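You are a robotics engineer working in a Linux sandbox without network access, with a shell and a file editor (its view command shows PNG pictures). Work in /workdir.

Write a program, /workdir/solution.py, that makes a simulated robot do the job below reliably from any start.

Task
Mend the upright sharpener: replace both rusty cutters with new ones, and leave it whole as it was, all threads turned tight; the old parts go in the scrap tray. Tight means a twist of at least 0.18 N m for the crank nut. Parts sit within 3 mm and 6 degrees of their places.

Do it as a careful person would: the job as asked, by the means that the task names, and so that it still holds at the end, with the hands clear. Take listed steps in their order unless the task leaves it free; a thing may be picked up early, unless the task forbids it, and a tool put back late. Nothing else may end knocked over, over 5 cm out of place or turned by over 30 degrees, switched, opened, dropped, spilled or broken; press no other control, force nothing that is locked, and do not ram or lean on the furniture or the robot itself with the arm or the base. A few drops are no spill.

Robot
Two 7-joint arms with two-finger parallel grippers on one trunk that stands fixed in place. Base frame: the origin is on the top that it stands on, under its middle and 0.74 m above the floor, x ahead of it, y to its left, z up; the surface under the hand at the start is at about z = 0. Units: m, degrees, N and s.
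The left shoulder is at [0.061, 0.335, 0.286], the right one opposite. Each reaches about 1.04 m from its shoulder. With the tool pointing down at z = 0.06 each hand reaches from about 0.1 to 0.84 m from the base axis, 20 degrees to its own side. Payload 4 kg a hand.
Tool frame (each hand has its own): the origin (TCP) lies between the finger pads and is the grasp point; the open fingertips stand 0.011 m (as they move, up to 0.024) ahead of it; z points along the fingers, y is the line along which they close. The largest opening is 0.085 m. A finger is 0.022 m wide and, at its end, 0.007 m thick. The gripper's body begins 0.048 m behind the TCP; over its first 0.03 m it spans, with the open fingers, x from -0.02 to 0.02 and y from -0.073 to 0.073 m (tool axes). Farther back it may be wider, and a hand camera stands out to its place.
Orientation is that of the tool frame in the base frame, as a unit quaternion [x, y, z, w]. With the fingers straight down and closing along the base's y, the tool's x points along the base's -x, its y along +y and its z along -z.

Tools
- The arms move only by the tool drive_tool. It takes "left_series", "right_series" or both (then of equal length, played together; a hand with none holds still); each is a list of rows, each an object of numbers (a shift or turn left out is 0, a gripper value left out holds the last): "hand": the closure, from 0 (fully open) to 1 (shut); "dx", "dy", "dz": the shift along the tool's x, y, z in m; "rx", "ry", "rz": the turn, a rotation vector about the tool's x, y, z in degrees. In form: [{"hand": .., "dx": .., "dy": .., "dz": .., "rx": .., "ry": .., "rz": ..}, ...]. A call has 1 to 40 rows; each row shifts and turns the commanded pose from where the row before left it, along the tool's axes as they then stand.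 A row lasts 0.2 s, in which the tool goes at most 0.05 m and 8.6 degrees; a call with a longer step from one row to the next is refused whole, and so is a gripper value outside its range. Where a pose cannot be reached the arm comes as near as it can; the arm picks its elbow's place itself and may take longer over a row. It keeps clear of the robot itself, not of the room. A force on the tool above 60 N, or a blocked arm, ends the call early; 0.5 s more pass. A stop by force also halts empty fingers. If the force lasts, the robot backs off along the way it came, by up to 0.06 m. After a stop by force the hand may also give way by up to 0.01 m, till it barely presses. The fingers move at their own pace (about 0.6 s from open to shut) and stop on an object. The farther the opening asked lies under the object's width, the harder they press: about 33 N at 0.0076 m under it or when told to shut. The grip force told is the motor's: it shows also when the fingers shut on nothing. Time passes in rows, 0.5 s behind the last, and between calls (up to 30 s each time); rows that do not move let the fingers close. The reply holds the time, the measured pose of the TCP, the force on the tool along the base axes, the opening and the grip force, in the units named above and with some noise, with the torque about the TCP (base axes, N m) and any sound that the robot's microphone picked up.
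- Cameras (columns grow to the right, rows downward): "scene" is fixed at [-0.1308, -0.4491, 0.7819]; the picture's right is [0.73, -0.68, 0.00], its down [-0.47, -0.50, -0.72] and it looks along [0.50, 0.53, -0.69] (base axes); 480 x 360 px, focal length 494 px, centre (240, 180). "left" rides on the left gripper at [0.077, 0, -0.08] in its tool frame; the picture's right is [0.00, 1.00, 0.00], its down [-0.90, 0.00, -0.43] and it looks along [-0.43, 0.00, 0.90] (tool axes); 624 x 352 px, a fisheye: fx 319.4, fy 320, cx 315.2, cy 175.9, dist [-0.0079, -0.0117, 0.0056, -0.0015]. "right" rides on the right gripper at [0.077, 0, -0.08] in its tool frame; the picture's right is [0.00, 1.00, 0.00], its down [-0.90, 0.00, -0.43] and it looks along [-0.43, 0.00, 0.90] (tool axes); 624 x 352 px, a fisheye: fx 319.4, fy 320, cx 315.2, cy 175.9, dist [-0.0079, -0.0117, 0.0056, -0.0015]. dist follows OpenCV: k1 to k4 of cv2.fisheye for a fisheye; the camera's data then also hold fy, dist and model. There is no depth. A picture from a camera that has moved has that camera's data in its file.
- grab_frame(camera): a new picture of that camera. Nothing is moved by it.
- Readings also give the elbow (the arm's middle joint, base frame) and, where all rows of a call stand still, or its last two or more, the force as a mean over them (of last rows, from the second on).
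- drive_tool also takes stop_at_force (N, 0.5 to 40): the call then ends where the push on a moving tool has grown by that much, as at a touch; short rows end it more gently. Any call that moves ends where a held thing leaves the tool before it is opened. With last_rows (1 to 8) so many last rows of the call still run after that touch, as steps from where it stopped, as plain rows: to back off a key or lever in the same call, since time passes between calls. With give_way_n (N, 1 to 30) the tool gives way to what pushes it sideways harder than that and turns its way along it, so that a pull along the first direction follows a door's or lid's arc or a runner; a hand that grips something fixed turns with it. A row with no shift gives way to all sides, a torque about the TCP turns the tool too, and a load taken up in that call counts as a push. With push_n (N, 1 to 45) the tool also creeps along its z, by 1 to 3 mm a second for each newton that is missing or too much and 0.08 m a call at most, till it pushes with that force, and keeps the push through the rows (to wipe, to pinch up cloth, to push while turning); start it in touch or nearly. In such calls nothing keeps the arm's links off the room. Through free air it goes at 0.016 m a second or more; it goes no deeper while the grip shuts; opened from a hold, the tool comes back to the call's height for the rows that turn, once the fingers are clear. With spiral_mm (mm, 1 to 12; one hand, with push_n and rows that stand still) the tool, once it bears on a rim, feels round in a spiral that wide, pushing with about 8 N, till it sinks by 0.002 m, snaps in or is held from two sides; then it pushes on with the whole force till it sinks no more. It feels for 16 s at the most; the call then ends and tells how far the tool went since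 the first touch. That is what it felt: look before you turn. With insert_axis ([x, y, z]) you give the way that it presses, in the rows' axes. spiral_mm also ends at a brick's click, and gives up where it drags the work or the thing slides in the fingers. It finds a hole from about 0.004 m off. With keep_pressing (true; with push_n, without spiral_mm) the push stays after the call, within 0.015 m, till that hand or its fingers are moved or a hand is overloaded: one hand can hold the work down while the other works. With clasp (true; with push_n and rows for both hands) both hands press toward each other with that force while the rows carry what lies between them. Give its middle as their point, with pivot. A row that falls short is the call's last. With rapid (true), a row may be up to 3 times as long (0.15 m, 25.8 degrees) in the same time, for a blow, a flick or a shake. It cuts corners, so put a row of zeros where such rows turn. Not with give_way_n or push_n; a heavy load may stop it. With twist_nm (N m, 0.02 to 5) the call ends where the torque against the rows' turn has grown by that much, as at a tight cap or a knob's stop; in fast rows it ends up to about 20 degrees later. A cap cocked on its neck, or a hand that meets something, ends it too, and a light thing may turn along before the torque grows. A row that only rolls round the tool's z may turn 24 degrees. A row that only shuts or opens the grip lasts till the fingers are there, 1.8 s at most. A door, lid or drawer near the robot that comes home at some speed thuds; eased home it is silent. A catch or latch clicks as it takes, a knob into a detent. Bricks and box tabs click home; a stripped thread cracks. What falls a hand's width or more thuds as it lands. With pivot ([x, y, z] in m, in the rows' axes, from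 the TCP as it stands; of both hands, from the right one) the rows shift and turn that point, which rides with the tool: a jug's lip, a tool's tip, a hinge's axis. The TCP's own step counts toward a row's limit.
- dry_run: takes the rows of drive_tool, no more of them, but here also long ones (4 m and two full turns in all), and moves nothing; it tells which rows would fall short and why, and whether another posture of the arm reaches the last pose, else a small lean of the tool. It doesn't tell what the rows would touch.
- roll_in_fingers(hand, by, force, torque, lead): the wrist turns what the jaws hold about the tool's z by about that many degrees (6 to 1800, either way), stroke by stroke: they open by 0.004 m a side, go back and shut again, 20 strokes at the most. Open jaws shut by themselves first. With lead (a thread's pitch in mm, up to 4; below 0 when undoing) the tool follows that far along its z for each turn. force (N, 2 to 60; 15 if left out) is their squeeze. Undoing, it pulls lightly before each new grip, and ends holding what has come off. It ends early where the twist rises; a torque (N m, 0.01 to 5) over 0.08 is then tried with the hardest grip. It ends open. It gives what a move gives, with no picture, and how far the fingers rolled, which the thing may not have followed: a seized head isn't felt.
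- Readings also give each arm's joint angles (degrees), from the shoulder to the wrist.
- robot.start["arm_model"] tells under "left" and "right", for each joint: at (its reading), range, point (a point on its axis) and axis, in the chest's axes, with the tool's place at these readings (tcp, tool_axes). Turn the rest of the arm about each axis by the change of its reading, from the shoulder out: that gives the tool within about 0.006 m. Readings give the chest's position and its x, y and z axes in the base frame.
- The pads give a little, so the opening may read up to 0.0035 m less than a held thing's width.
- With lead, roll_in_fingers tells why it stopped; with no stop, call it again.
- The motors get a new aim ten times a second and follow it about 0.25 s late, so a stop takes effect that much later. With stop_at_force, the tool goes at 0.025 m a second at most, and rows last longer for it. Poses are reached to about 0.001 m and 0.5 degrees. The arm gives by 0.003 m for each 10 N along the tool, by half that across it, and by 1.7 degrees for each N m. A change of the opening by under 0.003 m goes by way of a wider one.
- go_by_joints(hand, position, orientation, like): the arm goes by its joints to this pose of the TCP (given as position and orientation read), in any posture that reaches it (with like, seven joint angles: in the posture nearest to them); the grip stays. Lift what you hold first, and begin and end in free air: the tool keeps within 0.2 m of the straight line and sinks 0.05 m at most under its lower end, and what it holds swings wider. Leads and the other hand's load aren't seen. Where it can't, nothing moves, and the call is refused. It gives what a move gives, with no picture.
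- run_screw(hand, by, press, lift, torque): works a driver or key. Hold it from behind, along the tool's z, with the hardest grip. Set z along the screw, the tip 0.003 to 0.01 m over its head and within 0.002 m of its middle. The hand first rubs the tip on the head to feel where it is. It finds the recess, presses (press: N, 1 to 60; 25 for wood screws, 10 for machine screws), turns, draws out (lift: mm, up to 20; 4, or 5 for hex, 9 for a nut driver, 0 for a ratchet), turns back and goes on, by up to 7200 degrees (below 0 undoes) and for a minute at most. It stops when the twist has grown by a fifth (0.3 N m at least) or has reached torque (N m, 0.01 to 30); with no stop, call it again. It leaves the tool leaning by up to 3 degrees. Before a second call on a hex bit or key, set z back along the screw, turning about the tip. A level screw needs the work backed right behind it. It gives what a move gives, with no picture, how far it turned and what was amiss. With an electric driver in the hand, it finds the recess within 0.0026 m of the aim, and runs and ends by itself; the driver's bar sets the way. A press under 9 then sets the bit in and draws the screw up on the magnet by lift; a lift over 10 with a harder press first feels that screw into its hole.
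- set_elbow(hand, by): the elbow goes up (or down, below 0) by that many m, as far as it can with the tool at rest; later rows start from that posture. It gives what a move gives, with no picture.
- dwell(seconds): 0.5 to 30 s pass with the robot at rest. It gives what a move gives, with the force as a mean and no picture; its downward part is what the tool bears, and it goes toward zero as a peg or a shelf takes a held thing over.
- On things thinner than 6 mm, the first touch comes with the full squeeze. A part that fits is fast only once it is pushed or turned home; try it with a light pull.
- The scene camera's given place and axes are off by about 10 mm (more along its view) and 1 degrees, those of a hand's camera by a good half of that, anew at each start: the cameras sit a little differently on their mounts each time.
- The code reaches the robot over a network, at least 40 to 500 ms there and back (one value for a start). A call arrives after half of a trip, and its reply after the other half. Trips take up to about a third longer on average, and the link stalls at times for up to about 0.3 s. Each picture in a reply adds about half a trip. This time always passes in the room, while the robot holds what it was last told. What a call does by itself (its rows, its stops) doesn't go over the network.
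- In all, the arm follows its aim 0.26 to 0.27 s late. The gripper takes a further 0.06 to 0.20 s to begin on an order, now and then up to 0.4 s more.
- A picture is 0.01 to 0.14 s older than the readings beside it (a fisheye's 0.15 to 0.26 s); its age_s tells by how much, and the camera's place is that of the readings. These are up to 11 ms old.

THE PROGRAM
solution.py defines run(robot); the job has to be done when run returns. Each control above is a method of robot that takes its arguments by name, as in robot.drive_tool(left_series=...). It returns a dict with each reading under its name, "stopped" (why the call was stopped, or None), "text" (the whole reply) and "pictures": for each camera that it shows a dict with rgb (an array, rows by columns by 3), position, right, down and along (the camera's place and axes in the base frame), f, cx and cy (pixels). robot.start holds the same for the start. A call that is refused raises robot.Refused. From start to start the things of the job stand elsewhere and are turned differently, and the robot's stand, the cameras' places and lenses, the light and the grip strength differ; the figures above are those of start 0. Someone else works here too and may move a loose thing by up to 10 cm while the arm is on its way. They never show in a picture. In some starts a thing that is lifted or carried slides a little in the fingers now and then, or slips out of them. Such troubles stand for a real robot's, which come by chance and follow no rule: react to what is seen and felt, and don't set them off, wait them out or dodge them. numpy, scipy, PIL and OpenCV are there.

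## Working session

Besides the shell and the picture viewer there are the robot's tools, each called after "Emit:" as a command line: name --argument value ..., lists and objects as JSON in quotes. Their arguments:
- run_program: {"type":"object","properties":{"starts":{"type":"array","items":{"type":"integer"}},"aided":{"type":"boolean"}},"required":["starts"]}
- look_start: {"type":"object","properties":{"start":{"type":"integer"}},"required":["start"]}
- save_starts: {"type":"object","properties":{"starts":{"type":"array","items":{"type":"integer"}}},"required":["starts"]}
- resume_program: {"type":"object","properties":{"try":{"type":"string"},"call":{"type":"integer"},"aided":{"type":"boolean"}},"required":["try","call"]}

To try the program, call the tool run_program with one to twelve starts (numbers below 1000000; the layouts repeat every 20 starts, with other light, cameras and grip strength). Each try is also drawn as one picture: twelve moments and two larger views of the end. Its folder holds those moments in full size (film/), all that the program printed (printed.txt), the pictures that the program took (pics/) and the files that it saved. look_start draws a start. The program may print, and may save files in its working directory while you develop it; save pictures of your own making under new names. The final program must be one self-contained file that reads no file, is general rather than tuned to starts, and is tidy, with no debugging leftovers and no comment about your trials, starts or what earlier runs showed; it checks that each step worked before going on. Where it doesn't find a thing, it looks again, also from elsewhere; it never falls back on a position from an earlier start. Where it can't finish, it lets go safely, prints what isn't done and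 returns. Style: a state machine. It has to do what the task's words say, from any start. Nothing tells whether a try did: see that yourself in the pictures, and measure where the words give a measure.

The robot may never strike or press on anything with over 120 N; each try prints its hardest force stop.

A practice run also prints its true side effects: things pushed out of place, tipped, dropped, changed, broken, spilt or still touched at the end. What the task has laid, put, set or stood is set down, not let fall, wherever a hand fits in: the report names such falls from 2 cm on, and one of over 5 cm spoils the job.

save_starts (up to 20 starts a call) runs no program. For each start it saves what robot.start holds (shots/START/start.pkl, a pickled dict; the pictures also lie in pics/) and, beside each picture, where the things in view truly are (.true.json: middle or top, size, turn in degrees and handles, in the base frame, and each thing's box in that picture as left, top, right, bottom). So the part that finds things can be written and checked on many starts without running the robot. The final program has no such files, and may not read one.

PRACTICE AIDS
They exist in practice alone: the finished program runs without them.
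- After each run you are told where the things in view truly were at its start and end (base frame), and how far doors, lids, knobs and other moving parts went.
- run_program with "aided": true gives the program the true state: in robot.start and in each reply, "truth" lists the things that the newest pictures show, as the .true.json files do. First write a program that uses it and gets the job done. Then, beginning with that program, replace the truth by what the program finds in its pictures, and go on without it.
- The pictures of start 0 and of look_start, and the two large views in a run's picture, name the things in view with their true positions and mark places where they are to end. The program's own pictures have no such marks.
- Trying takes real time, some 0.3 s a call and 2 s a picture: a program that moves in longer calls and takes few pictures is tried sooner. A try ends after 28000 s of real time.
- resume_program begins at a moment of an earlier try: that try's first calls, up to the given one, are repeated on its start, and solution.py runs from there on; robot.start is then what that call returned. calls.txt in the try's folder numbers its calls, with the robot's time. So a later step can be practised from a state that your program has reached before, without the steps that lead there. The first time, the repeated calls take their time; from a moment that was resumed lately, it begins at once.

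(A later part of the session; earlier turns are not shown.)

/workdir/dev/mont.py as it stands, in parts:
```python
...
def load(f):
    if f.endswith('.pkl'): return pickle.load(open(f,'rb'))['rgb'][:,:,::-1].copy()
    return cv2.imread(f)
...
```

```bash
cd /workdir/dev; cat p1_arm.py; cat build.sh; cat hooks.py; head -c 1500 ../runs/033_start214/calls.txt; wc -l ../runs/033_start214/calls.txt; ls ../runs/033_start214/pics | wc -l; ls ../runs/033_start214/pics | head
```

```text
# ---------------------------------------------------------------- geometry

UP = np.array([0.0, 0.0, 1.0])
TOOL_DOWN = np.diag([-1.0, 1.0, -1.0])


def turn(axis, degrees):
    return Rotation.from_euler(axis, degrees, degrees=True).as_matrix()


def tool_axes(yaw, pitch=0.0):
    """Fingers down, the camera behind the heading `yaw`; `pitch` leans the wrist toward that heading."""
    return turn("z", yaw) @ TOOL_DOWN @ turn("y", pitch)


def yaw_and_pitch(axes):
    return bearing(axes[:, 1]) - 90, math.degrees(math.asin(axes[2, 0]))


def heading(yaw):
    return np.array([math.cos(math.radians(yaw)), math.sin(math.radians(yaw)), 0.0])


def bearing(v):
    return math.degrees(math.atan2(v[1], v[0]))


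def wrap(angle, period=360.0):
    return (angle + period / 2) % period - period / 2


def unit(v):
    return v / (np.linalg.norm(v, axis=-1, keepdims=True) + 1e-12)


def at_height(p, z):
    return np.array([p[0], p[1], z], float)


def flat_distance(a, b):
    return float(np.hypot(a[0] - b[0], a[1] - b[1]))


@dataclass
class Pose:
    position: np.ndarray
    yaw: float
    pitch: float = 0.0

    @property
    def axes(self):
        return tool_axes(self.yaw, self.pitch)

    def raised(self, by):
        return replace(self, position=self.position + by * UP)

    def lifted_to(self, z):
        return replace(self, position=at_height(self.position, z))

    def toward(self, goal, step, swing):
        """Even steps from here to the goal, none longer than `step` metres and `swing` degrees."""
        first, last = (np.r_[pose.position, pose.yaw, pose.pitch] for pose in (self, goal))
        count = max(np.linalg.norm((last - first)[:3]) / step, np.hypot(*(last - first)[3:]) / swing)
        return [Pose(row[:3], *row[3:]) for row in np.linspace(first, last, max(1, math.ceil(count - 1e-6)) + 1)[1:]]


class Trouble(Exception):
    """A step did not work out. `redo` is the state to go on with, if it is not the one that failed."""

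    def __init__(self, text, redo=None):
        super().__init__(text)
        self.redo = redo


class OutOfReach(Trouble):
    """The arm fell short of a pose without touching anything."""


# ---------------------------------------------------------------- the arm

MAX_OPENING = 0.0855
UPPER_ARM, FOREARM, WRIST_TO_TCP, LINK_RADIUS = 0.421, 0.314, 0.310, 0.055
EASY_REACH = 0.40
FELL_SHORT = "out of reach"
GIVE = np.array([0.00015, 0.00015, 0.0003])     # metres for each newton


def closure(opening):
    return float(np.clip(1 - opening / MAX_OPENING, 0, 1))


class Arm:
    """One arm. Rows start from the commanded pose, so it keeps an estimate of that: `aim`."""

    def __init__(self, robot, side):
        self.robot, self.side, self.reply = robot, side, robot.start
        self.shoulder = np.array(robot.start["chest position"]) + robot.start["arm_model"][side]["point"][1]
        self.adopt_reading()

    def reading(self, name):
        return self.reply[f"{self.side}_{name}"]

    @property
    def position(self):
        return np.array(self.reading("position"), float)

    @property
    def axes(self):
        return Rotation.from_quat(self.reading("orientation")).as_matrix()

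    @property
    def force(self):
        return np.array(self.reading("contact_force"), float)

    @property
    def opening(self):
        return self.reading("grip_width")

    def adopt_reading(self):
        pose = Pose(self.position - GIVE * self.force, *yaw_and_pitch(self.axes))
        self.aim, self.aim_axes, self.doubt = self.wound(pose), self.axes, 0.002 ** 2

    def wrist_bearing(self, pose):
        return bearing(pose.position - WRIST_TO_TCP * pose.axes[:, 2] - self.shoulder)

    def wound(self, pose):
        """The same pose, its yaw changed by whole turns to the one that the last joint can hold."""
        middle = self.wrist_bearing(pose) - 180
        return replace(pose, yaw=middle + wrap(pose.yaw - middle))

    def at_ease(self, pose):
        """A nearby upright pose from which the tool can turn to any yaw."""
        return Pose(at_height(self.shoulder + EASY_REACH * heading(self.wrist_bearing(pose)), pose.position[2]), pose.yaw)

    def posture(self, positions, axes):
        """Elbow and wrist, from the shoulder. The elbow stands high, but sinks to the side of a steep lean."""
        wrist = positions - WRIST_TO_TCP * axes[:, 2] - self.shoulder
        span = np.linalg.norm(wrist, axis=-1, keepdims=True)
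        along = (UPPER_ARM ** 2 - FOREARM ** 2 + span ** 2) / (2 * span)
        outward = unit(UP - wrist[..., 2:] * wrist / span ** 2)
        if yaw_and_pitch(axes)[1] > 45:
            outward = np.cross(outward, unit(wrist))
            outward *= -np.sign(outward @ axes[:, 2:])
        return along * unit(wrist) + np.sqrt(np.maximum(UPPER_ARM ** 2 - along ** 2, 0)) * outward, wrist

    def strain(self, positions, axes):
        """How awkward these poses are: 0 at ease, 1 close to a joint's limit."""
        elbow, wrist = self.posture(positions, axes)
        span = np.linalg.norm(wrist, axis=-1)
        x, y, z = np.moveaxis(unit(wrist - elbow) @ axes, -1, 0)
        measures = ((span, 0.62, 0.71), (span, 0.33, 0.265), ((elbow[..., :2] * unit(wrist[..., :2])).sum(axis=-1), 0.08, 0.01),
                    (np.degrees(np.arccos(z)), 90, 110), (np.degrees(np.abs(np.arctan2(y, x))), 100, 150))
        return np.max([np.maximum((value - easy) / (limit - easy), 0) for value, easy, limit in measures], axis=0)

    def links(self, positions, axes):
        """Points along the upper arm and the forearm, for each position."""
        elbow, wrist = self.posture(positions, axes)
        return self.shoulder + np.hstack([np.linspace(elbow / 2, elbow, 5, axis=1), np.linspace(elbow, wrist, 7, axis=1)])

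    def drive(self, rows, **options):
        """Returns why the rows were cut short, or None."""
        self.reply = self.robot.drive_tool(**{f"{self.side}_series": rows}, **options)
        return self.reply["stopped"]

    def rows_through(self, waypoints, step, swing):
        rows, last, axes = [], self.aim, self.aim_axes
        for goal in waypoints:
            for pose in last.toward(goal, step, swing):
                shift = axes.T @ (pose.position - last.position)
                twist = Rotation.from_matrix(axes.T @ pose.axes).as_rotvec(degrees=True)
                pieces = max(1, math.ceil(np.linalg.norm(twist) / 8.55))
                rows += [dict(zip(("dx", "dy", "dz", "rx", "ry", "rz"), map(float, np.r_[shift, twist] / pieces)))] * pieces
                last, axes = pose, pose.axes
        return rows

    def move(self, *waypoints, opening=None, step=0.04, swing=8.0, **options):
        """Go through the poses. Returns why it was stopped, or None on arrival."""
        rows = self.rows_through(waypoints, step, swing)
        if opening is not None:
            rows[0] = dict(rows[0], hand=closure(opening))
        stopped = None
        while rows and not stopped:
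            stopped, rows = self.drive(rows[:40], **options), rows[40:]
        return self.arrive(waypoints[-1], stopped, 0.0006 if step <= 0.005 or "stop_at_force" in options else 0.003)

    def arrive(self, goal, stopped, scatter):
        """Weigh the reading, which scatters that much, against the pose that was asked for."""
        miss = self.position - GIVE * self.force - goal.position
        skew = Rotation.from_matrix(goal.axes.T @ self.axes).as_rotvec()
        if stopped or np.linalg.norm(miss) > 0.008 or np.linalg.norm(skew) > 0.06:
            self.adopt_reading()
            return stopped or FELL_SHORT
        gain = self.doubt / (self.doubt + scatter ** 2)
        self.aim = replace(goal, position=goal.position + gain * miss)
        self.aim_axes = goal.axes @ Rotation.from_rotvec(gain * skew).as_matrix()
        self.doubt = (1 - gain) * self.doubt + 0.0002 ** 2
        return None

    def roll(self, degrees, rise=0.0, swing=8.0, **options):
        """Turn the upright tool anticlockwise, seen from above, while it rises. Faster rows would fling the elbow."""
        count = max(1, math.ceil(abs(degrees) / swing))
        stopped = self.drive([{"rz": -degrees / count, "dz": -rise / count}] * count, **options)
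        return self.arrive(replace(self.aim.raised(rise), yaw=self.aim.yaw + degrees), stopped, 0.003)

    def go_by_joints(self, pose, like):
        self.reply = self.robot.go_by_joints(hand=self.side, position=list(map(float, pose.position)), like=like,
                                             orientation=list(map(float, Rotation.from_matrix(pose.axes).as_quat())))
        self.adopt_reading()

    def set_opening(self, opening):
        self.drive([{"hand": closure(opening)}])
        return self.opening
#!/bin/bash
# build.sh final | dev "DEV dict"
cd /workdir/dev
python3 - "$@" <<'P'
import sys
parts=['p0_head.py','p1_arm.py','p2_picture.py','p3_shapes.py','p4_bench.py','p5_hand.py','p6_job.py']
s='\n\n\n'.join(open(p).read().strip('\n') for p in parts)+'\n'
if sys.argv[1]!='final': s+='\nDEV=%s\n'%(sys.argv[2] if len(sys.argv)>2 else '{}')+open('hooks.py').read()+(open(sys.argv[3]).read() if len(sys.argv)>3 else '')
open('/workdir/solution.py','w').write(s); compile(s,'s','exec'); print(len(s.split('\n')),'lines')
P
# ==== DEV HOOKS
import pickle, time, traceback
_log=open('log.txt','w')
_calls=open('calls.pkl','wb')
def _w(*a): print(*a,file=_log,flush=True)
np.set_printoptions(precision=4,suppress=True,linewidth=250)
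_NAMES=('crank nut','crank','bell housing','new cutter','rusty cutter','scrap tray','cutter board')
class _Spy:
    def __init__(s,r): s.r=r; s.start=r.start; s.Refused=r.Refused; s.n=0; s.np=0; s.last=r.start; s.truth=None
    def __getattr__(s,name):
        f=getattr(s.r,name)
        def g(**k):
            l=f(**k); s.n+=1
            if name=='grab_frame':
                s.np+=1; pic=dict(l['pictures']['right']); pic.update(width=s.last['right_grip_width'],truth=l.get('truth'))
                if DEV.get('save'): pickle.dump(pic,open('v_%03d.pkl'%s.np,'wb'))
                s.truth=l.get('truth'); _w('  #%d picture %d'%(s.n,s.np)); return l
            pickle.dump((s.n,name,k,{a:b for a,b in l.items() if a!='pictures'}),_calls); _calls.flush()
            s.last=l; rows=k.get('right_series',[])
            ax=Rotation.from_quat(l['right_orientation']).as_matrix()
            extra=' | '.join(x for x in l['text'].split('\n') if not x.startswith(('left_','right_','chest','clock','stopped','truth')) and 'joints allow' not in x)
            _w('  #%d [%.0f]'%(s.n,l['clock']),'' if name=='drive_tool' else name,'%dr'%len(rows),{a:b for a,b in k.items() if a not in ('right_series','left_series','like','position','orientation')} or '',l['right_position'],'y%.1f p%.1f'%(bearing(ax[:,1])-90,math.degrees(math.asin(ax[2,0]))),'F',l['right_contact_force'],'Tz',l['right_wrist_torque'][2],'w',l['right_grip_width'],'J',[round(j) for j in l['right_joint angles']],(l['stopped'] or '')[:110],extra[:200])
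            return l
        return g
def _trace(cls,*names):
    for name in names:
        def wrap_(f,name=name):
            def g(self,*a,**k):
                if name!='seen_in_seat': _w('>',name,*[x.kind.name+' '+str(x.middle)+' y%.0f'%x.yaw+('' if x.upright else ' L') for x in a if isinstance(x,Thing)])
                try: r=f(self,*a,**k)
                except Trouble as e: _w('! TROUBLE in',name,e); raise
                if isinstance(r,(float,bool,np.bool_)): _w('<',name,round(float(r),4))
                if name=='take_stock': _w('  stock',*['\n     %s %s y%.0f %s %.2f'%(t.kind.name,t.middle,t.yaw,'r%d'%t.kind.rests.index(t.rest),t.score) for t in self.hand.things])
                if name=='seen_in_seat': _w('  seat',r.kind.name,'%.2f'%r.score,r.middle,'y%.1f'%r.yaw)
                if name=='hold': _w('  load',self.load.grip)
                if name in ('take_stock','release','hold','find_sharpener'):
                    R=_S['repair']; pickle.dump(dict(things=[(t.kind.name,t.middle,t.axes) for t in R.hand.things],mount=R.hand.mount,clutter=R.hand.clutter.astype(np.float16) if name=='take_stock' else None),open('k_%03d.pkl'%_S['spy'].np,'wb')) if name=='take_stock' else 0
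                return r
            return g
        setattr(cls,name,wrap_(getattr(cls,name)))
_trace(Repair,*[n for n,v in vars(Repair).items() if callable(v) and n not in ('__init__','run','seats','is_mounted','is_scrapped','known','mounted','free_seats','loose','wind_back','turn_nut','seated_load')])
_trace(Hand,'close_in','grasp','hold','release','set_down','touch','pick')
_refit=Hand.refit
def _r(self,thing,pictures,reach,swing=12):
    seen=thing.fitted(pictures,reach,swing); T=[t for t in (_S['spy'].truth or []) if t['name']==thing.kind.name and 'centre' in t]
    t=min(T,key=lambda t:flat_distance(t['centre'],seen.middle),default=None)
    _w('  fit',thing.kind.name,'%.2f'%seen.score,seen.middle,'y%.1f'%seen.yaw,'shift',np.round((seen.middle-thing.middle)[:2]*1000,1),*(('err',np.round((seen.middle-t['centre'])[:2]*1000,1),t['yaw'],t['tilt']) if t else ()))
    return _refit(self,thing,pictures,reach,swing)
Hand.refit=_r
_slant=slant
def slant(*a):
    v=_slant(*a); _w('  slant',a[2],round(v,2)); return v
_S={}
def run(robot):
    spy=_Spy(robot); R=Repair(spy); _S.update(spy=spy,repair=R); t0=time.time()
    try: R.run()
    except Exception: _w(traceback.format_exc()); print(traceback.format_exc()[-600:])
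    print('clock %.0f real %.0f calls %d troubles %d'%(spy.last['clock'],time.time()-t0,spy.n,R.troubles))
1 0.9 s drive_tool
2 5.1 s go_by_joints
3 9.6 s go_by_joints
4 12.0 s drive_tool
5 13.1 s drive_tool
6 13.4 s grab_frame
7 18.1 s drive_tool
8 19.1 s drive_tool
9 19.6 s grab_frame
10 22.4 s drive_tool
11 23.5 s drive_tool
12 23.9 s grab_frame
13 26.9 s drive_tool
14 28.0 s drive_tool
15 28.3 s grab_frame
16 30.7 s drive_tool
17 31.8 s drive_tool
18 32.1 s grab_frame
19 37.3 s drive_tool
20 38.5 s drive_tool
21 38.8 s grab_frame
22 41.9 s drive_tool
23 43.0 s drive_tool
24 43.5 s grab_frame
25 48.0 s drive_tool
26 49.0 s drive_tool
27 49.4 s grab_frame
28 53.4 s drive_tool
29 54.5 s drive_tool
30 54.8 s grab_frame
31 58.4 s drive_tool
32 59.5 s drive_tool
33 59.9 s grab_frame
34 63.4 s drive_tool
35 64.5 s drive_tool
36 64.8 s grab_frame
37 68.4 s drive_tool
38 69.5 s drive_tool
39 69.8 s grab_frame
40 77.0 s drive_tool
41 78.1 s drive_tool
42 78.4 s grab_frame
43 89.4 s drive_tool
44 90.5 s drive_tool
45 93.5 s drive_tool
46 94.6 s drive_tool
47 100.6 s drive_tool
48 102.5 s drive_tool
49 104.0 s drive_tool
50 111.6 s drive_tool
51 113.1 s drive_tool
52 120.8 s drive_tool
53 122.0 s drive_tool
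54 129.7 s drive_tool
55 131.6 s drive_tool
56 139.3 s drive_tool
57 140.8 s drive_tool
58 148.6 s drive_tool
59 150.1 s drive_tool
60 157.8 s drive_tool
61 158.9 s drive_tool
62 160.7 s drive_tool
63 168.4 s drive_tool
64 170.3 s drive_tool
65 177.9 s drive_tool
66 179.0 s drive_tool
67 180.9 s drive_tool
68 188.7 s drive_tool
69 190.3 s drive_tool
70 198.0 s drive_tool
71 199.0 s dri522 ../runs/033_start214/calls.txt
180
000_left.json
000_left.png
000_right.json
000_right.png
000_scene.json
000_scene.png
008_right.json
008_right.png
012_right.json
012_right.png
```

```bash
cd /workdir/dev; cat p3_shapes.py; cat tl.py; cat ev.sh lg.sh
```

```text
# ---------------------------------------------------------------- shapes, and finding them by their edges

CIRCLE = np.exp(2j * np.pi * np.arange(24) / 24)


def lift(xy, z):
    return np.stack(np.broadcast_arrays(xy.real, xy.imag, z), axis=-1)


class Prism:
    """A convex upright prism, in millimetres. With no height it is just a line on a surface."""

    def __init__(self, corners, low, high, weight=1.0):
        self.corners, self.low, self.high = np.array(corners) / 1000, low / 1000, high / 1000
        self.weight = weight
        self.outward = -1j * np.exp(1j * np.angle(np.roll(self.corners, -1) - self.corners))
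        self.normals = np.vstack([lift(self.outward, 0), UP, -UP])
        self.limits = np.r_[(self.corners * self.outward.conj()).real, self.high, -self.low]
        self.vertices = np.vstack([lift(self.corners, self.low), lift(self.corners, self.high)])

    def edges(self, eye):
        """Both ends of the rims' segments and of the silhouette's sides."""
        here, after = self.corners, np.roll(self.corners, -1)
        facing = ((complex(*eye[:2]) - here) * self.outward.conj()).real > 0
        grazed = here[facing != np.roll(facing, 1)]
        return (np.vstack([lift(here, self.low), lift(here, self.high), lift(grazed, self.low)]),
                np.vstack([lift(after, self.low), lift(after, self.high), lift(grazed, self.high)]))

    def hides(self, points, eye):
        room = self.limits - 0.0003 - points @ self.normals.T
        rate = (eye - points) @ self.normals.T + 1e-12
        enter = np.where(rate < 0, room / rate, 0).max(axis=1)
        leave = np.where(rate > 0, room / rate, 1).min(axis=1)
        return enter < leave


def cylinder(radius, low, high, at=0, weight=1.0):
    return Prism(at + radius * CIRCLE, low, high, weight)


def box(length, width, low, high, at=0):
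    corners = np.array([complex(x * length, y * width) for x, y in ((1, 1), (-1, 1), (-1, -1), (1, -1))])
    return Prism(at + corners / 2, low, high)


def outline(shape, eye, count=160):
    """Points spread over the edges that the eye sees, with their tangents."""
    edges = [prism.edges(eye) for prism in shape]
    starts, ends = (np.vstack(part) for part in zip(*edges))
    weights = np.concatenate([np.full(len(e[0]), prism.weight) for e, prism in zip(edges, shape)])
    run = np.r_[0, np.cumsum(np.linalg.norm(ends - starts, axis=1) * weights)]
    along = (np.arange(count) + 0.5) / count * run[-1]
    i = np.searchsorted(run, along) - 1
    points = starts[i] + ((along - run[i]) / (run[i + 1] - run[i]))[:, None] * (ends - starts)[i]
    seen = ~np.any([prism.hides(points, eye) for prism in shape], axis=0)
    return points[seen], unit(ends - starts)[i][seen]


def edge_agreement(shape, pictures, origin, axes, shifts, softness, turns=np.eye(3)[None]):
    """How well the pictures' edges bear out the shape after each shift, and turn about the origin: 0 to about 1."""
    total, weight = np.zeros(len(shifts)), 1e-9
    for picture in pictures:
        points, tangents = outline(shape, axes.T @ (picture.position - origin))
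        points = origin + points @ axes.T
        pixels = picture.project(points)
        direction = picture.project(points + 0.001 * tangents @ axes.T) - pixels
        slide = np.array([picture.project(points + 0.001 * axis) - pixels for axis in np.eye(3)]) * 1000
        keep = picture.sample(picture.visible, pixels)
        if keep.sum() < 0.3 * len(keep) or not keep.any():
            continue
        scale = picture.shot["f"] / np.linalg.norm(points.mean(axis=0) - picture.position)
        swung = ((turns - np.eye(3)) @ (points - origin).T * slide).sum(axis=1)
        found = picture.edges_at((pixels + swung)[:, keep] + shifts @ slide[:, keep], softness * scale)
        length = np.abs(direction[keep]) + 1e-9
        total -= (found @ (direction[keep].conj() ** 2 / length)).real
        weight += length.sum()
    return total / weight


def shifts_within(reach, step, rise):
    ticks = np.arange(-round(reach / step), round(reach / step) + 1) * step
    grid = (ticks[:, None] + 1j * ticks).ravel()
    return lift(grid[np.abs(grid) <= reach + step, None], five_steps(rise)).reshape(-1, 3)


def five_steps(limit):
    return np.unique(np.linspace(-limit, limit, 5))


def match(agreement, origin, axes, reach, softness, swing=0.0, rise=0.0, tilt=0.0):
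    """Slide, turn, raise and tilt a pose by so much till `agreement` is highest. Returns (that value, origin, axes)."""
    coarse = max(softness, reach / 25, rise / 4)
    for span, step, share in ((reach, coarse, 1), (2 * coarse, coarse / 2, 1 / 4), (coarse / 2, 0.00015, 1 / 12)):
        shifts = shifts_within(span, step, share * rise)
        for axis, limit in [("z", swing)] + [("x", tilt), ("y", tilt)] * bool(tilt):
            tried = [turn(axis, angle) @ axes for angle in five_steps(share * limit)]
            scores = np.array([agreement(origin, pose, shifts, max(softness, step)) for pose in tried])
            i, k = np.unravel_index(scores.argmax(), scores.shape)
            origin, axes = origin + shifts[k], tried[i]
    return scores[i, k], origin, axes
exec(open('/workdir/dev/lib.py').read())
KINDS={k.name:k for k in (NEW_CUTTER,RUSTY_CUTTER,NUT,CRANK,BELL,TRAY,BOARD,STAND)}
st=pickle.load(open('/workdir/shots/0/start.pkl','rb'))
class Rb: start=st
def repair(d,k):
    K=pickle.load(open(f'{d}/k_{k:03d}.pkl','rb')); R=Repair(Rb); R.hand.things[:]=[Thing(KINDS[n],m,a) for n,m,a in K['things']]
    R.stand=R.hand.things[0]; R.crank_yaw=-90; R.hand.mount[:]=K['mount']; R.hand.clutter=K['clutter'].astype(np.float32); R.foreign=None if k==13 else (pickle.load(open(f'{d}/k_013.pkl','rb'))['clutter']>0); return R
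def pics(d,a,b,m): return [load(f'{d}/v_{i:03d}.pkl',m) for i in range(a,b+1)]
def truth(d,i,name): return [t for t in pickle.load(open(f'{d}/v_{i:03d}.pkl','rb'))['truth'] if t['name']==name]
def why(R,thing,grips):
    room=R.hand.room(thing)
    for g,c in grips:
        pts=hand_points(g.opening); pose=g.on(thing); over=pose.lifted_to(R.hand.travel_level(pts,pose.axes))
        P=pose.position+pts@pose.axes.T; gaps=room.clearance(P[:,None]); i=gaps.argmin()
        print('y%4d p%4d z%.3f strain %.2f %.2f gap %.1f at tool'%(g.yaw,g.pitch,pose.position[2],R.arm.strain(pose.position,pose.axes),R.arm.strain(over.position,over.axes),1000*gaps[i]),np.round(pts[i]*1000),'base',np.round(P[i],3))
def hmap(R,marks=()):
    H=np.maximum(R.hand.clutter,heights_of(R.hand.things)); im=cv2.applyColorMap((np.sqrt(H/0.27)*255).astype(np.uint8),cv2.COLORMAP_VIRIDIS)[:,:,::-1].copy()
    for m in marks: cv2.circle(im,tuple(map(int,cells(np.array(m))[::-1])),4,(255,0,0),1)
    return im[::-1,::-1]
def crop(p,pt,half=45,sc=2):
    c=p.project(np.array(pt)); M=np.array([[sc,0,-sc*(c.real-half)],[0,sc,-sc*(c.imag-half)]])
    im=cv2.warpAffine(np.clip(255*(p.rgb/255)**0.75,0,255).astype(np.uint8),M,(2*half*sc,)*2,flags=cv2.INTER_CUBIC)
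    cv2.circle(im,(half*sc,half*sc),2,(0,255,255),-1); cv2.putText(im,p.name,(2,12),0,.4,(0,255,0)); return im
def where(d,a,b,name):
    for i in range(b,a-1,-1):
        T=[t for t in truth(d,i,name) if 'centre' in t]
        if T: return T[0]
#!/bin/bash
# ev.sh RUN_startS : main events
grep -E "^drops|PRACTICE|TROUBLE in (hold|grasp|pick|close_in|set_down|touch|release|mount|unmount|scrap|roll_over|park|let_go|confirm|fetch|unscrew|swing|start_thr|run_down|tighten|inspect)|leant|thud|crack|^     .* r[1-9]|^> (roll_over|pick|set_down|unmount)|slant" /workdir/runs/$1/log.txt | awk '!/TROUBLE/{t=0} /TROUBLE/{if(t++)next} {print}' | sed 's/ J \[[^]]*\]//; s/  */ /g' | cut -c1-${2:-150}
#!/bin/bash
# lg.sh RUN_startS 'from pattern' N
grep -v picture /workdir/runs/$1/log.txt | sed 's/ J \[[^]]*\]//; s/stopped in row/@/; s/(right hand): the force on the tool changed by as much as was asked;.*/TOUCH/; s/(right hand): the torque grew by the amount asked;.*/TWIST/; s/stop_at_force/saf/' | awk "/$2/{f=1} f" | cut -c1-${4:-170} | head -$3
```

```bash
cd /workdir/dev; cat > /tmp/bellview.py <<'E'
import json,glob,numpy as np,cv2,sys
from PIL import Image
def proj(j,p):
    d=np.array(p)-np.array(j['position']); x,y,z=d@np.array(j['right']),d@np.array(j['down']),d@np.array(j['along'])
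    r=np.hypot(x,y); th=np.arctan2(r,z); k=j['dist']; td=th*(1+k[0]*th**2+k[1]*th**4+k[2]*th**6+k[3]*th**8)
    return j['cx']+j['f']*td*x/r, j['cy']+j['fy']*td*y/r, np.linalg.norm(d)
d=sys.argv[1]; P=list(map(float,sys.argv[2:5])); out=[]
for f in sorted(glob.glob(d+'/pics/*_right.json')):
    j=json.load(open(f)); u,v,dist=proj(j,P)
    if 50<u<574 and 40<v<270 and dist<0.26:
        im=np.array(Image.open(f[:-4]+'png').convert('RGB')); h=0.06*320/dist; sc=120/h
        c=cv2.warpAffine((255*(im/255)**0.6).astype(np.uint8),np.array([[sc,0,-sc*(u-h)],[0,sc,-sc*(v-h)]]),(240,240),flags=cv2.INTER_CUBIC)
        cv2.putText(c,f.split('/')[-1][:3],(2,12),0,.45,(0,255,0)); out.append(c)
print(len(out)); out=out[:10]+out[-10:]
while len(out)%5: out.append(out[0]*0)
Image.fromarray(np.vstack([np.hstack(out[i:i+5]) for i in range(0,len(out),5)])).save('/tmp/m.png')
E
cat ../runs/033_start217/pics/008_right.json; python3 /tmp/bellview.py ../runs/033_start217 0.33 -0.17 0.07; sed -n 1,140p p4_bench.py
```

```text
{"position": [0.3709, -0.321, 0.3595], "right": [0.7669, 0.6417, 0.0042], "down": [0.5766, -0.6919, 0.4346], "along": [0.2818, -0.3309, -0.9006], "f": 319.4, "cx": 315.2, "cy": 175.9, "fy": 320.0, "dist": [-0.0079, -0.0117, 0.0056, -0.0015], "model": "fisheye", "age_s": 0.184}35
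# ---------------------------------------------------------------- the things of the job

TRAY_FLOOR = 0.004
NUT_HOME = 0.131        # the height of the nut's top when it is tight
SPINDLE_TIP = 0.133
PIN_OFFSET = 0.0175
SEATED, PLAUSIBLE, CONVINCING, CERTAIN = 0.14, 0.2, 0.33, 0.45  # scores of a fit; a seat leaves less room for chance
SCREWS = np.array([(x * 0.0461, y * 0.0362, 0.011) for x in (1, -1) for y in (1, -1)])
ALL_ROUND, IN_LINE, CROSSWISE = range(-180, 180, 15), (0, 180), (-90, 90)
NEARLY_IN_LINE, NEARLY_CROSSWISE = (-160, -20, 20, 160), (-110, -70, 70, 110)     # for what is round there, or slim


@dataclass
class Hold:
    """Where the pads may close on a thing, in its own frame and in millimetres, and at which yaws of the hand."""
    point: tuple
    width: float
    yaws: tuple = (0,)


@dataclass(eq=False)
class Rest:
    """A way for a thing to lie. At yaw 0 it is spun about its bore, tipped toward +x, then leant about x."""
    holds: list                 # from above, the best first
    period: float = 360         # degrees after which it looks the same; 0 if round
    angles: tuple = (0, 0, 0)   # spin, tip, lean
    roll_over: Hold = None      # by which the wrist swings it on

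    @cached_property
    def axes(self):
        return turn("zyx", self.angles)


@dataclass(eq=False)
class Kind:
    """A sort of thing. Its shape lies about the middle of its main body, z along the bore."""
    name: str
    shape: list
    materials: tuple
    radius: float
    height: float
    rests: list                 # upright, then on its side, then upside down
    softness: float = 0.0006    # of its edges
    seat: float = 0.0           # height of its middle in the sharpener
    decoy: float = 0.0          # how much its bare seat looks like it
    hollow: Prism = None
    black_core: Prism = None

    @property
    def solids(self):
        return [prism for prism in self.shape if prism.high > prism.low]


NEW_CUTTER = Kind(
    "new cutter", [cylinder(8.3, -21, 21), cylinder(2.7, 21, 21, weight=2)], (GREY, BLACK), 0.0087, 0.042,
    [Rest([Hold((0, 0, 14.5), 17.4, ALL_ROUND)], 0),
     Rest([*(Hold((0, 0, z), 17.4, IN_LINE) for z in (0, -10, 10)), Hold((0, 0, 0), 42, CROSSWISE),
           *(Hold((0, 0, z), 17.4, NEARLY_IN_LINE) for z in (0, -10, 10))], 180, (0, 90, 0), Hold((0, 0, 4), 17.4))],
    softness=0.001, seat=0.061, decoy=0.12)
RUSTY_CUTTER = replace(NEW_CUTTER, name="rusty cutter", materials=(BROWN, RED, BLACK), decoy=0.04)
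NUT = Kind(
    "crank nut", [cylinder(15.7, -5, 7.5), cylinder(6, 7.5, 7.5, weight=2),
                  cylinder(10, -7.5, -5, weight=0.5), cylinder(7, -7.5, -7.5, weight=1.5)], (YELLOW, BROWN), 0.0157, 0.015,
    [Rest([Hold((0, 0, 4.7), 31.4, ALL_ROUND)], 0),
     Rest([Hold((0, 0, 1), 31.4, IN_LINE), Hold((0, 0, 0), 15, CROSSWISE), Hold((0, 0, 0), 15, NEARLY_CROSSWISE)],
          360, (0, 90, 0), Hold((0, 0, 8.5), 31.4)),
     Rest([Hold((0, 0, -2), 31.4, ALL_ROUND)], 0, (0, 180, 0), Hold((-2, 0, 0), 31.4))],
    seat=0.1235)
KNOB, SHANK = Hold((58, 0, 14), 15, ALL_ROUND), Hold((31, 0, -4.4), 4.4, CROSSWISE)
CRANK = Kind(
    "crank", [cylinder(11.4, -7, 7.5), cylinder(5.7, 7.5, 7.5), cylinder(5.7, -7, -7),
              box(57, 12, -6.6, -2.2, at=36.5), cylinder(7.4, -2.2, 24, at=58)], (GREY, BLACK), 0.0115, 0.014,
    [Rest([Hold((0, 0, 4.5), 23, IN_LINE + NEARLY_IN_LINE), KNOB]),
     *(Rest([replace(KNOB, yaws=IN_LINE), SHANK, Hold((0, 0, 0), 14.5, CROSSWISE), Hold((58, 0, 8.7), 30.6, CROSSWISE),
             replace(SHANK, yaws=NEARLY_CROSSWISE), replace(KNOB, yaws=NEARLY_IN_LINE)], 360, (spin, 90, lean), KNOB)
       for spin, lean in ((90, -4), (-90, 4))),
     Rest([Hold((0, 0, 0), 23, CROSSWISE + NEARLY_CROSSWISE), replace(SHANK, width=12),
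           Hold((58, 0, 4), 15, CROSSWISE + NEARLY_CROSSWISE)], 360, (90, 180, 15), Hold((27, 0, 6), 77))],
    seat=0.109, black_core=cylinder(4, 5, 20, at=58))
CRANK_ARM = replace(CRANK, shape=CRANK.shape[3:])
BELL = Kind(
    "bell housing", [cylinder(33, -34, 23), cylinder(11.5, 23, 34), cylinder(6, 34, 34)], (RED,), 0.033, 0.068,
    [Rest([Hold((0, 0, 19.7), 66, ALL_ROUND), Hold((0, 0, 35), 23, ALL_ROUND)], 0),
     Rest([*(Hold((0, 0, z), 66, IN_LINE) for z in (0, -18, 12)), Hold((-24, 0, -5.5), 57, CROSSWISE)],
          360, (0, 90, 0), Hold((0, 0, 0), 66)),
     *(Rest([Hold((0, 0, -18), 66, yaws)], 360, (0, tip, 0), Hold((0, 0, -10), 66))
       for tip, yaws in ((153, IN_LINE + NEARLY_IN_LINE), (180, ALL_ROUND)))],
    seat=0.068)
FLAT = [Rest([], 180)]
TRAY = Kind("scrap tray", [box(148, 108, -14, 14)], (YELLOW, BROWN), 0.054, 0.028, FLAT, softness=0.0015,
            hollow=box(134, 94, -14, -10))
BOARD = Kind("cutter board", [box(110, 50, -6, 6), cylinder(2, 6, 18, at=25), cylinder(2, 6, 18, at=-25)],
             (BROWN, YELLOW), 0.025, 0.012, FLAT, softness=0.001)
STAND = Kind("sharpener", [box(110, 90, 2, 11), cylinder(33, 11, 40, weight=0.3), cylinder(6, 40, 133, weight=0.3)],
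             (RED,), 0.045, 0.0, FLAT, softness=0.0012)


def steel_agreement(pictures, origin, axes, shifts, _softness):
    """How much more steel the pictures show on a lying new cutter than just around it; its edges are faint."""
    along, across = np.meshgrid(np.linspace(-1, 1, 21), np.linspace(-1, 1, 9))
    rim = (np.abs(along) == 1) | (np.abs(across) == 1)
    total = np.zeros(len(shifts))
    for picture in pictures:
        sideways = unit(np.cross(axes[:, 2], picture.position - origin))
        for margin, sign in ((-0.001, 1.0), (0.004, -1.0)):
            points = (origin + np.outer(along[rim] * (NEW_CUTTER.height / 2 + margin), axes[:, 2])
                      + np.outer(across[rim] * (NEW_CUTTER.radius + margin), sideways))
            total += sign * picture.interpolate(picture.steel, picture.project(points + shifts[:, None])).mean(axis=1)
    return total / max(len(pictures), 1)


@dataclass(eq=False)
class Thing:
    kind: Kind
    middle: np.ndarray
    axes: np.ndarray
    score: float = 1.0

    @property
    def rest(self):
        return max(self.kind.rests, key=lambda rest: rest.axes[2] @ self.axes[2])

    @property
    def upright(self):
        return self.rest is self.kind.rests[0]

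    @property
    def yaw(self):
        return bearing(self.axes @ self.rest.axes[0])

    @property
    def centre(self):
        return np.vstack(self.solids()).mean(axis=0)

    @property
    def depth(self):
        """How far its lowest point lies under its middle."""
        return self.middle[2] - np.vstack(self.solids())[:, 2].min()

    def moved(self, middle, yaw):
```

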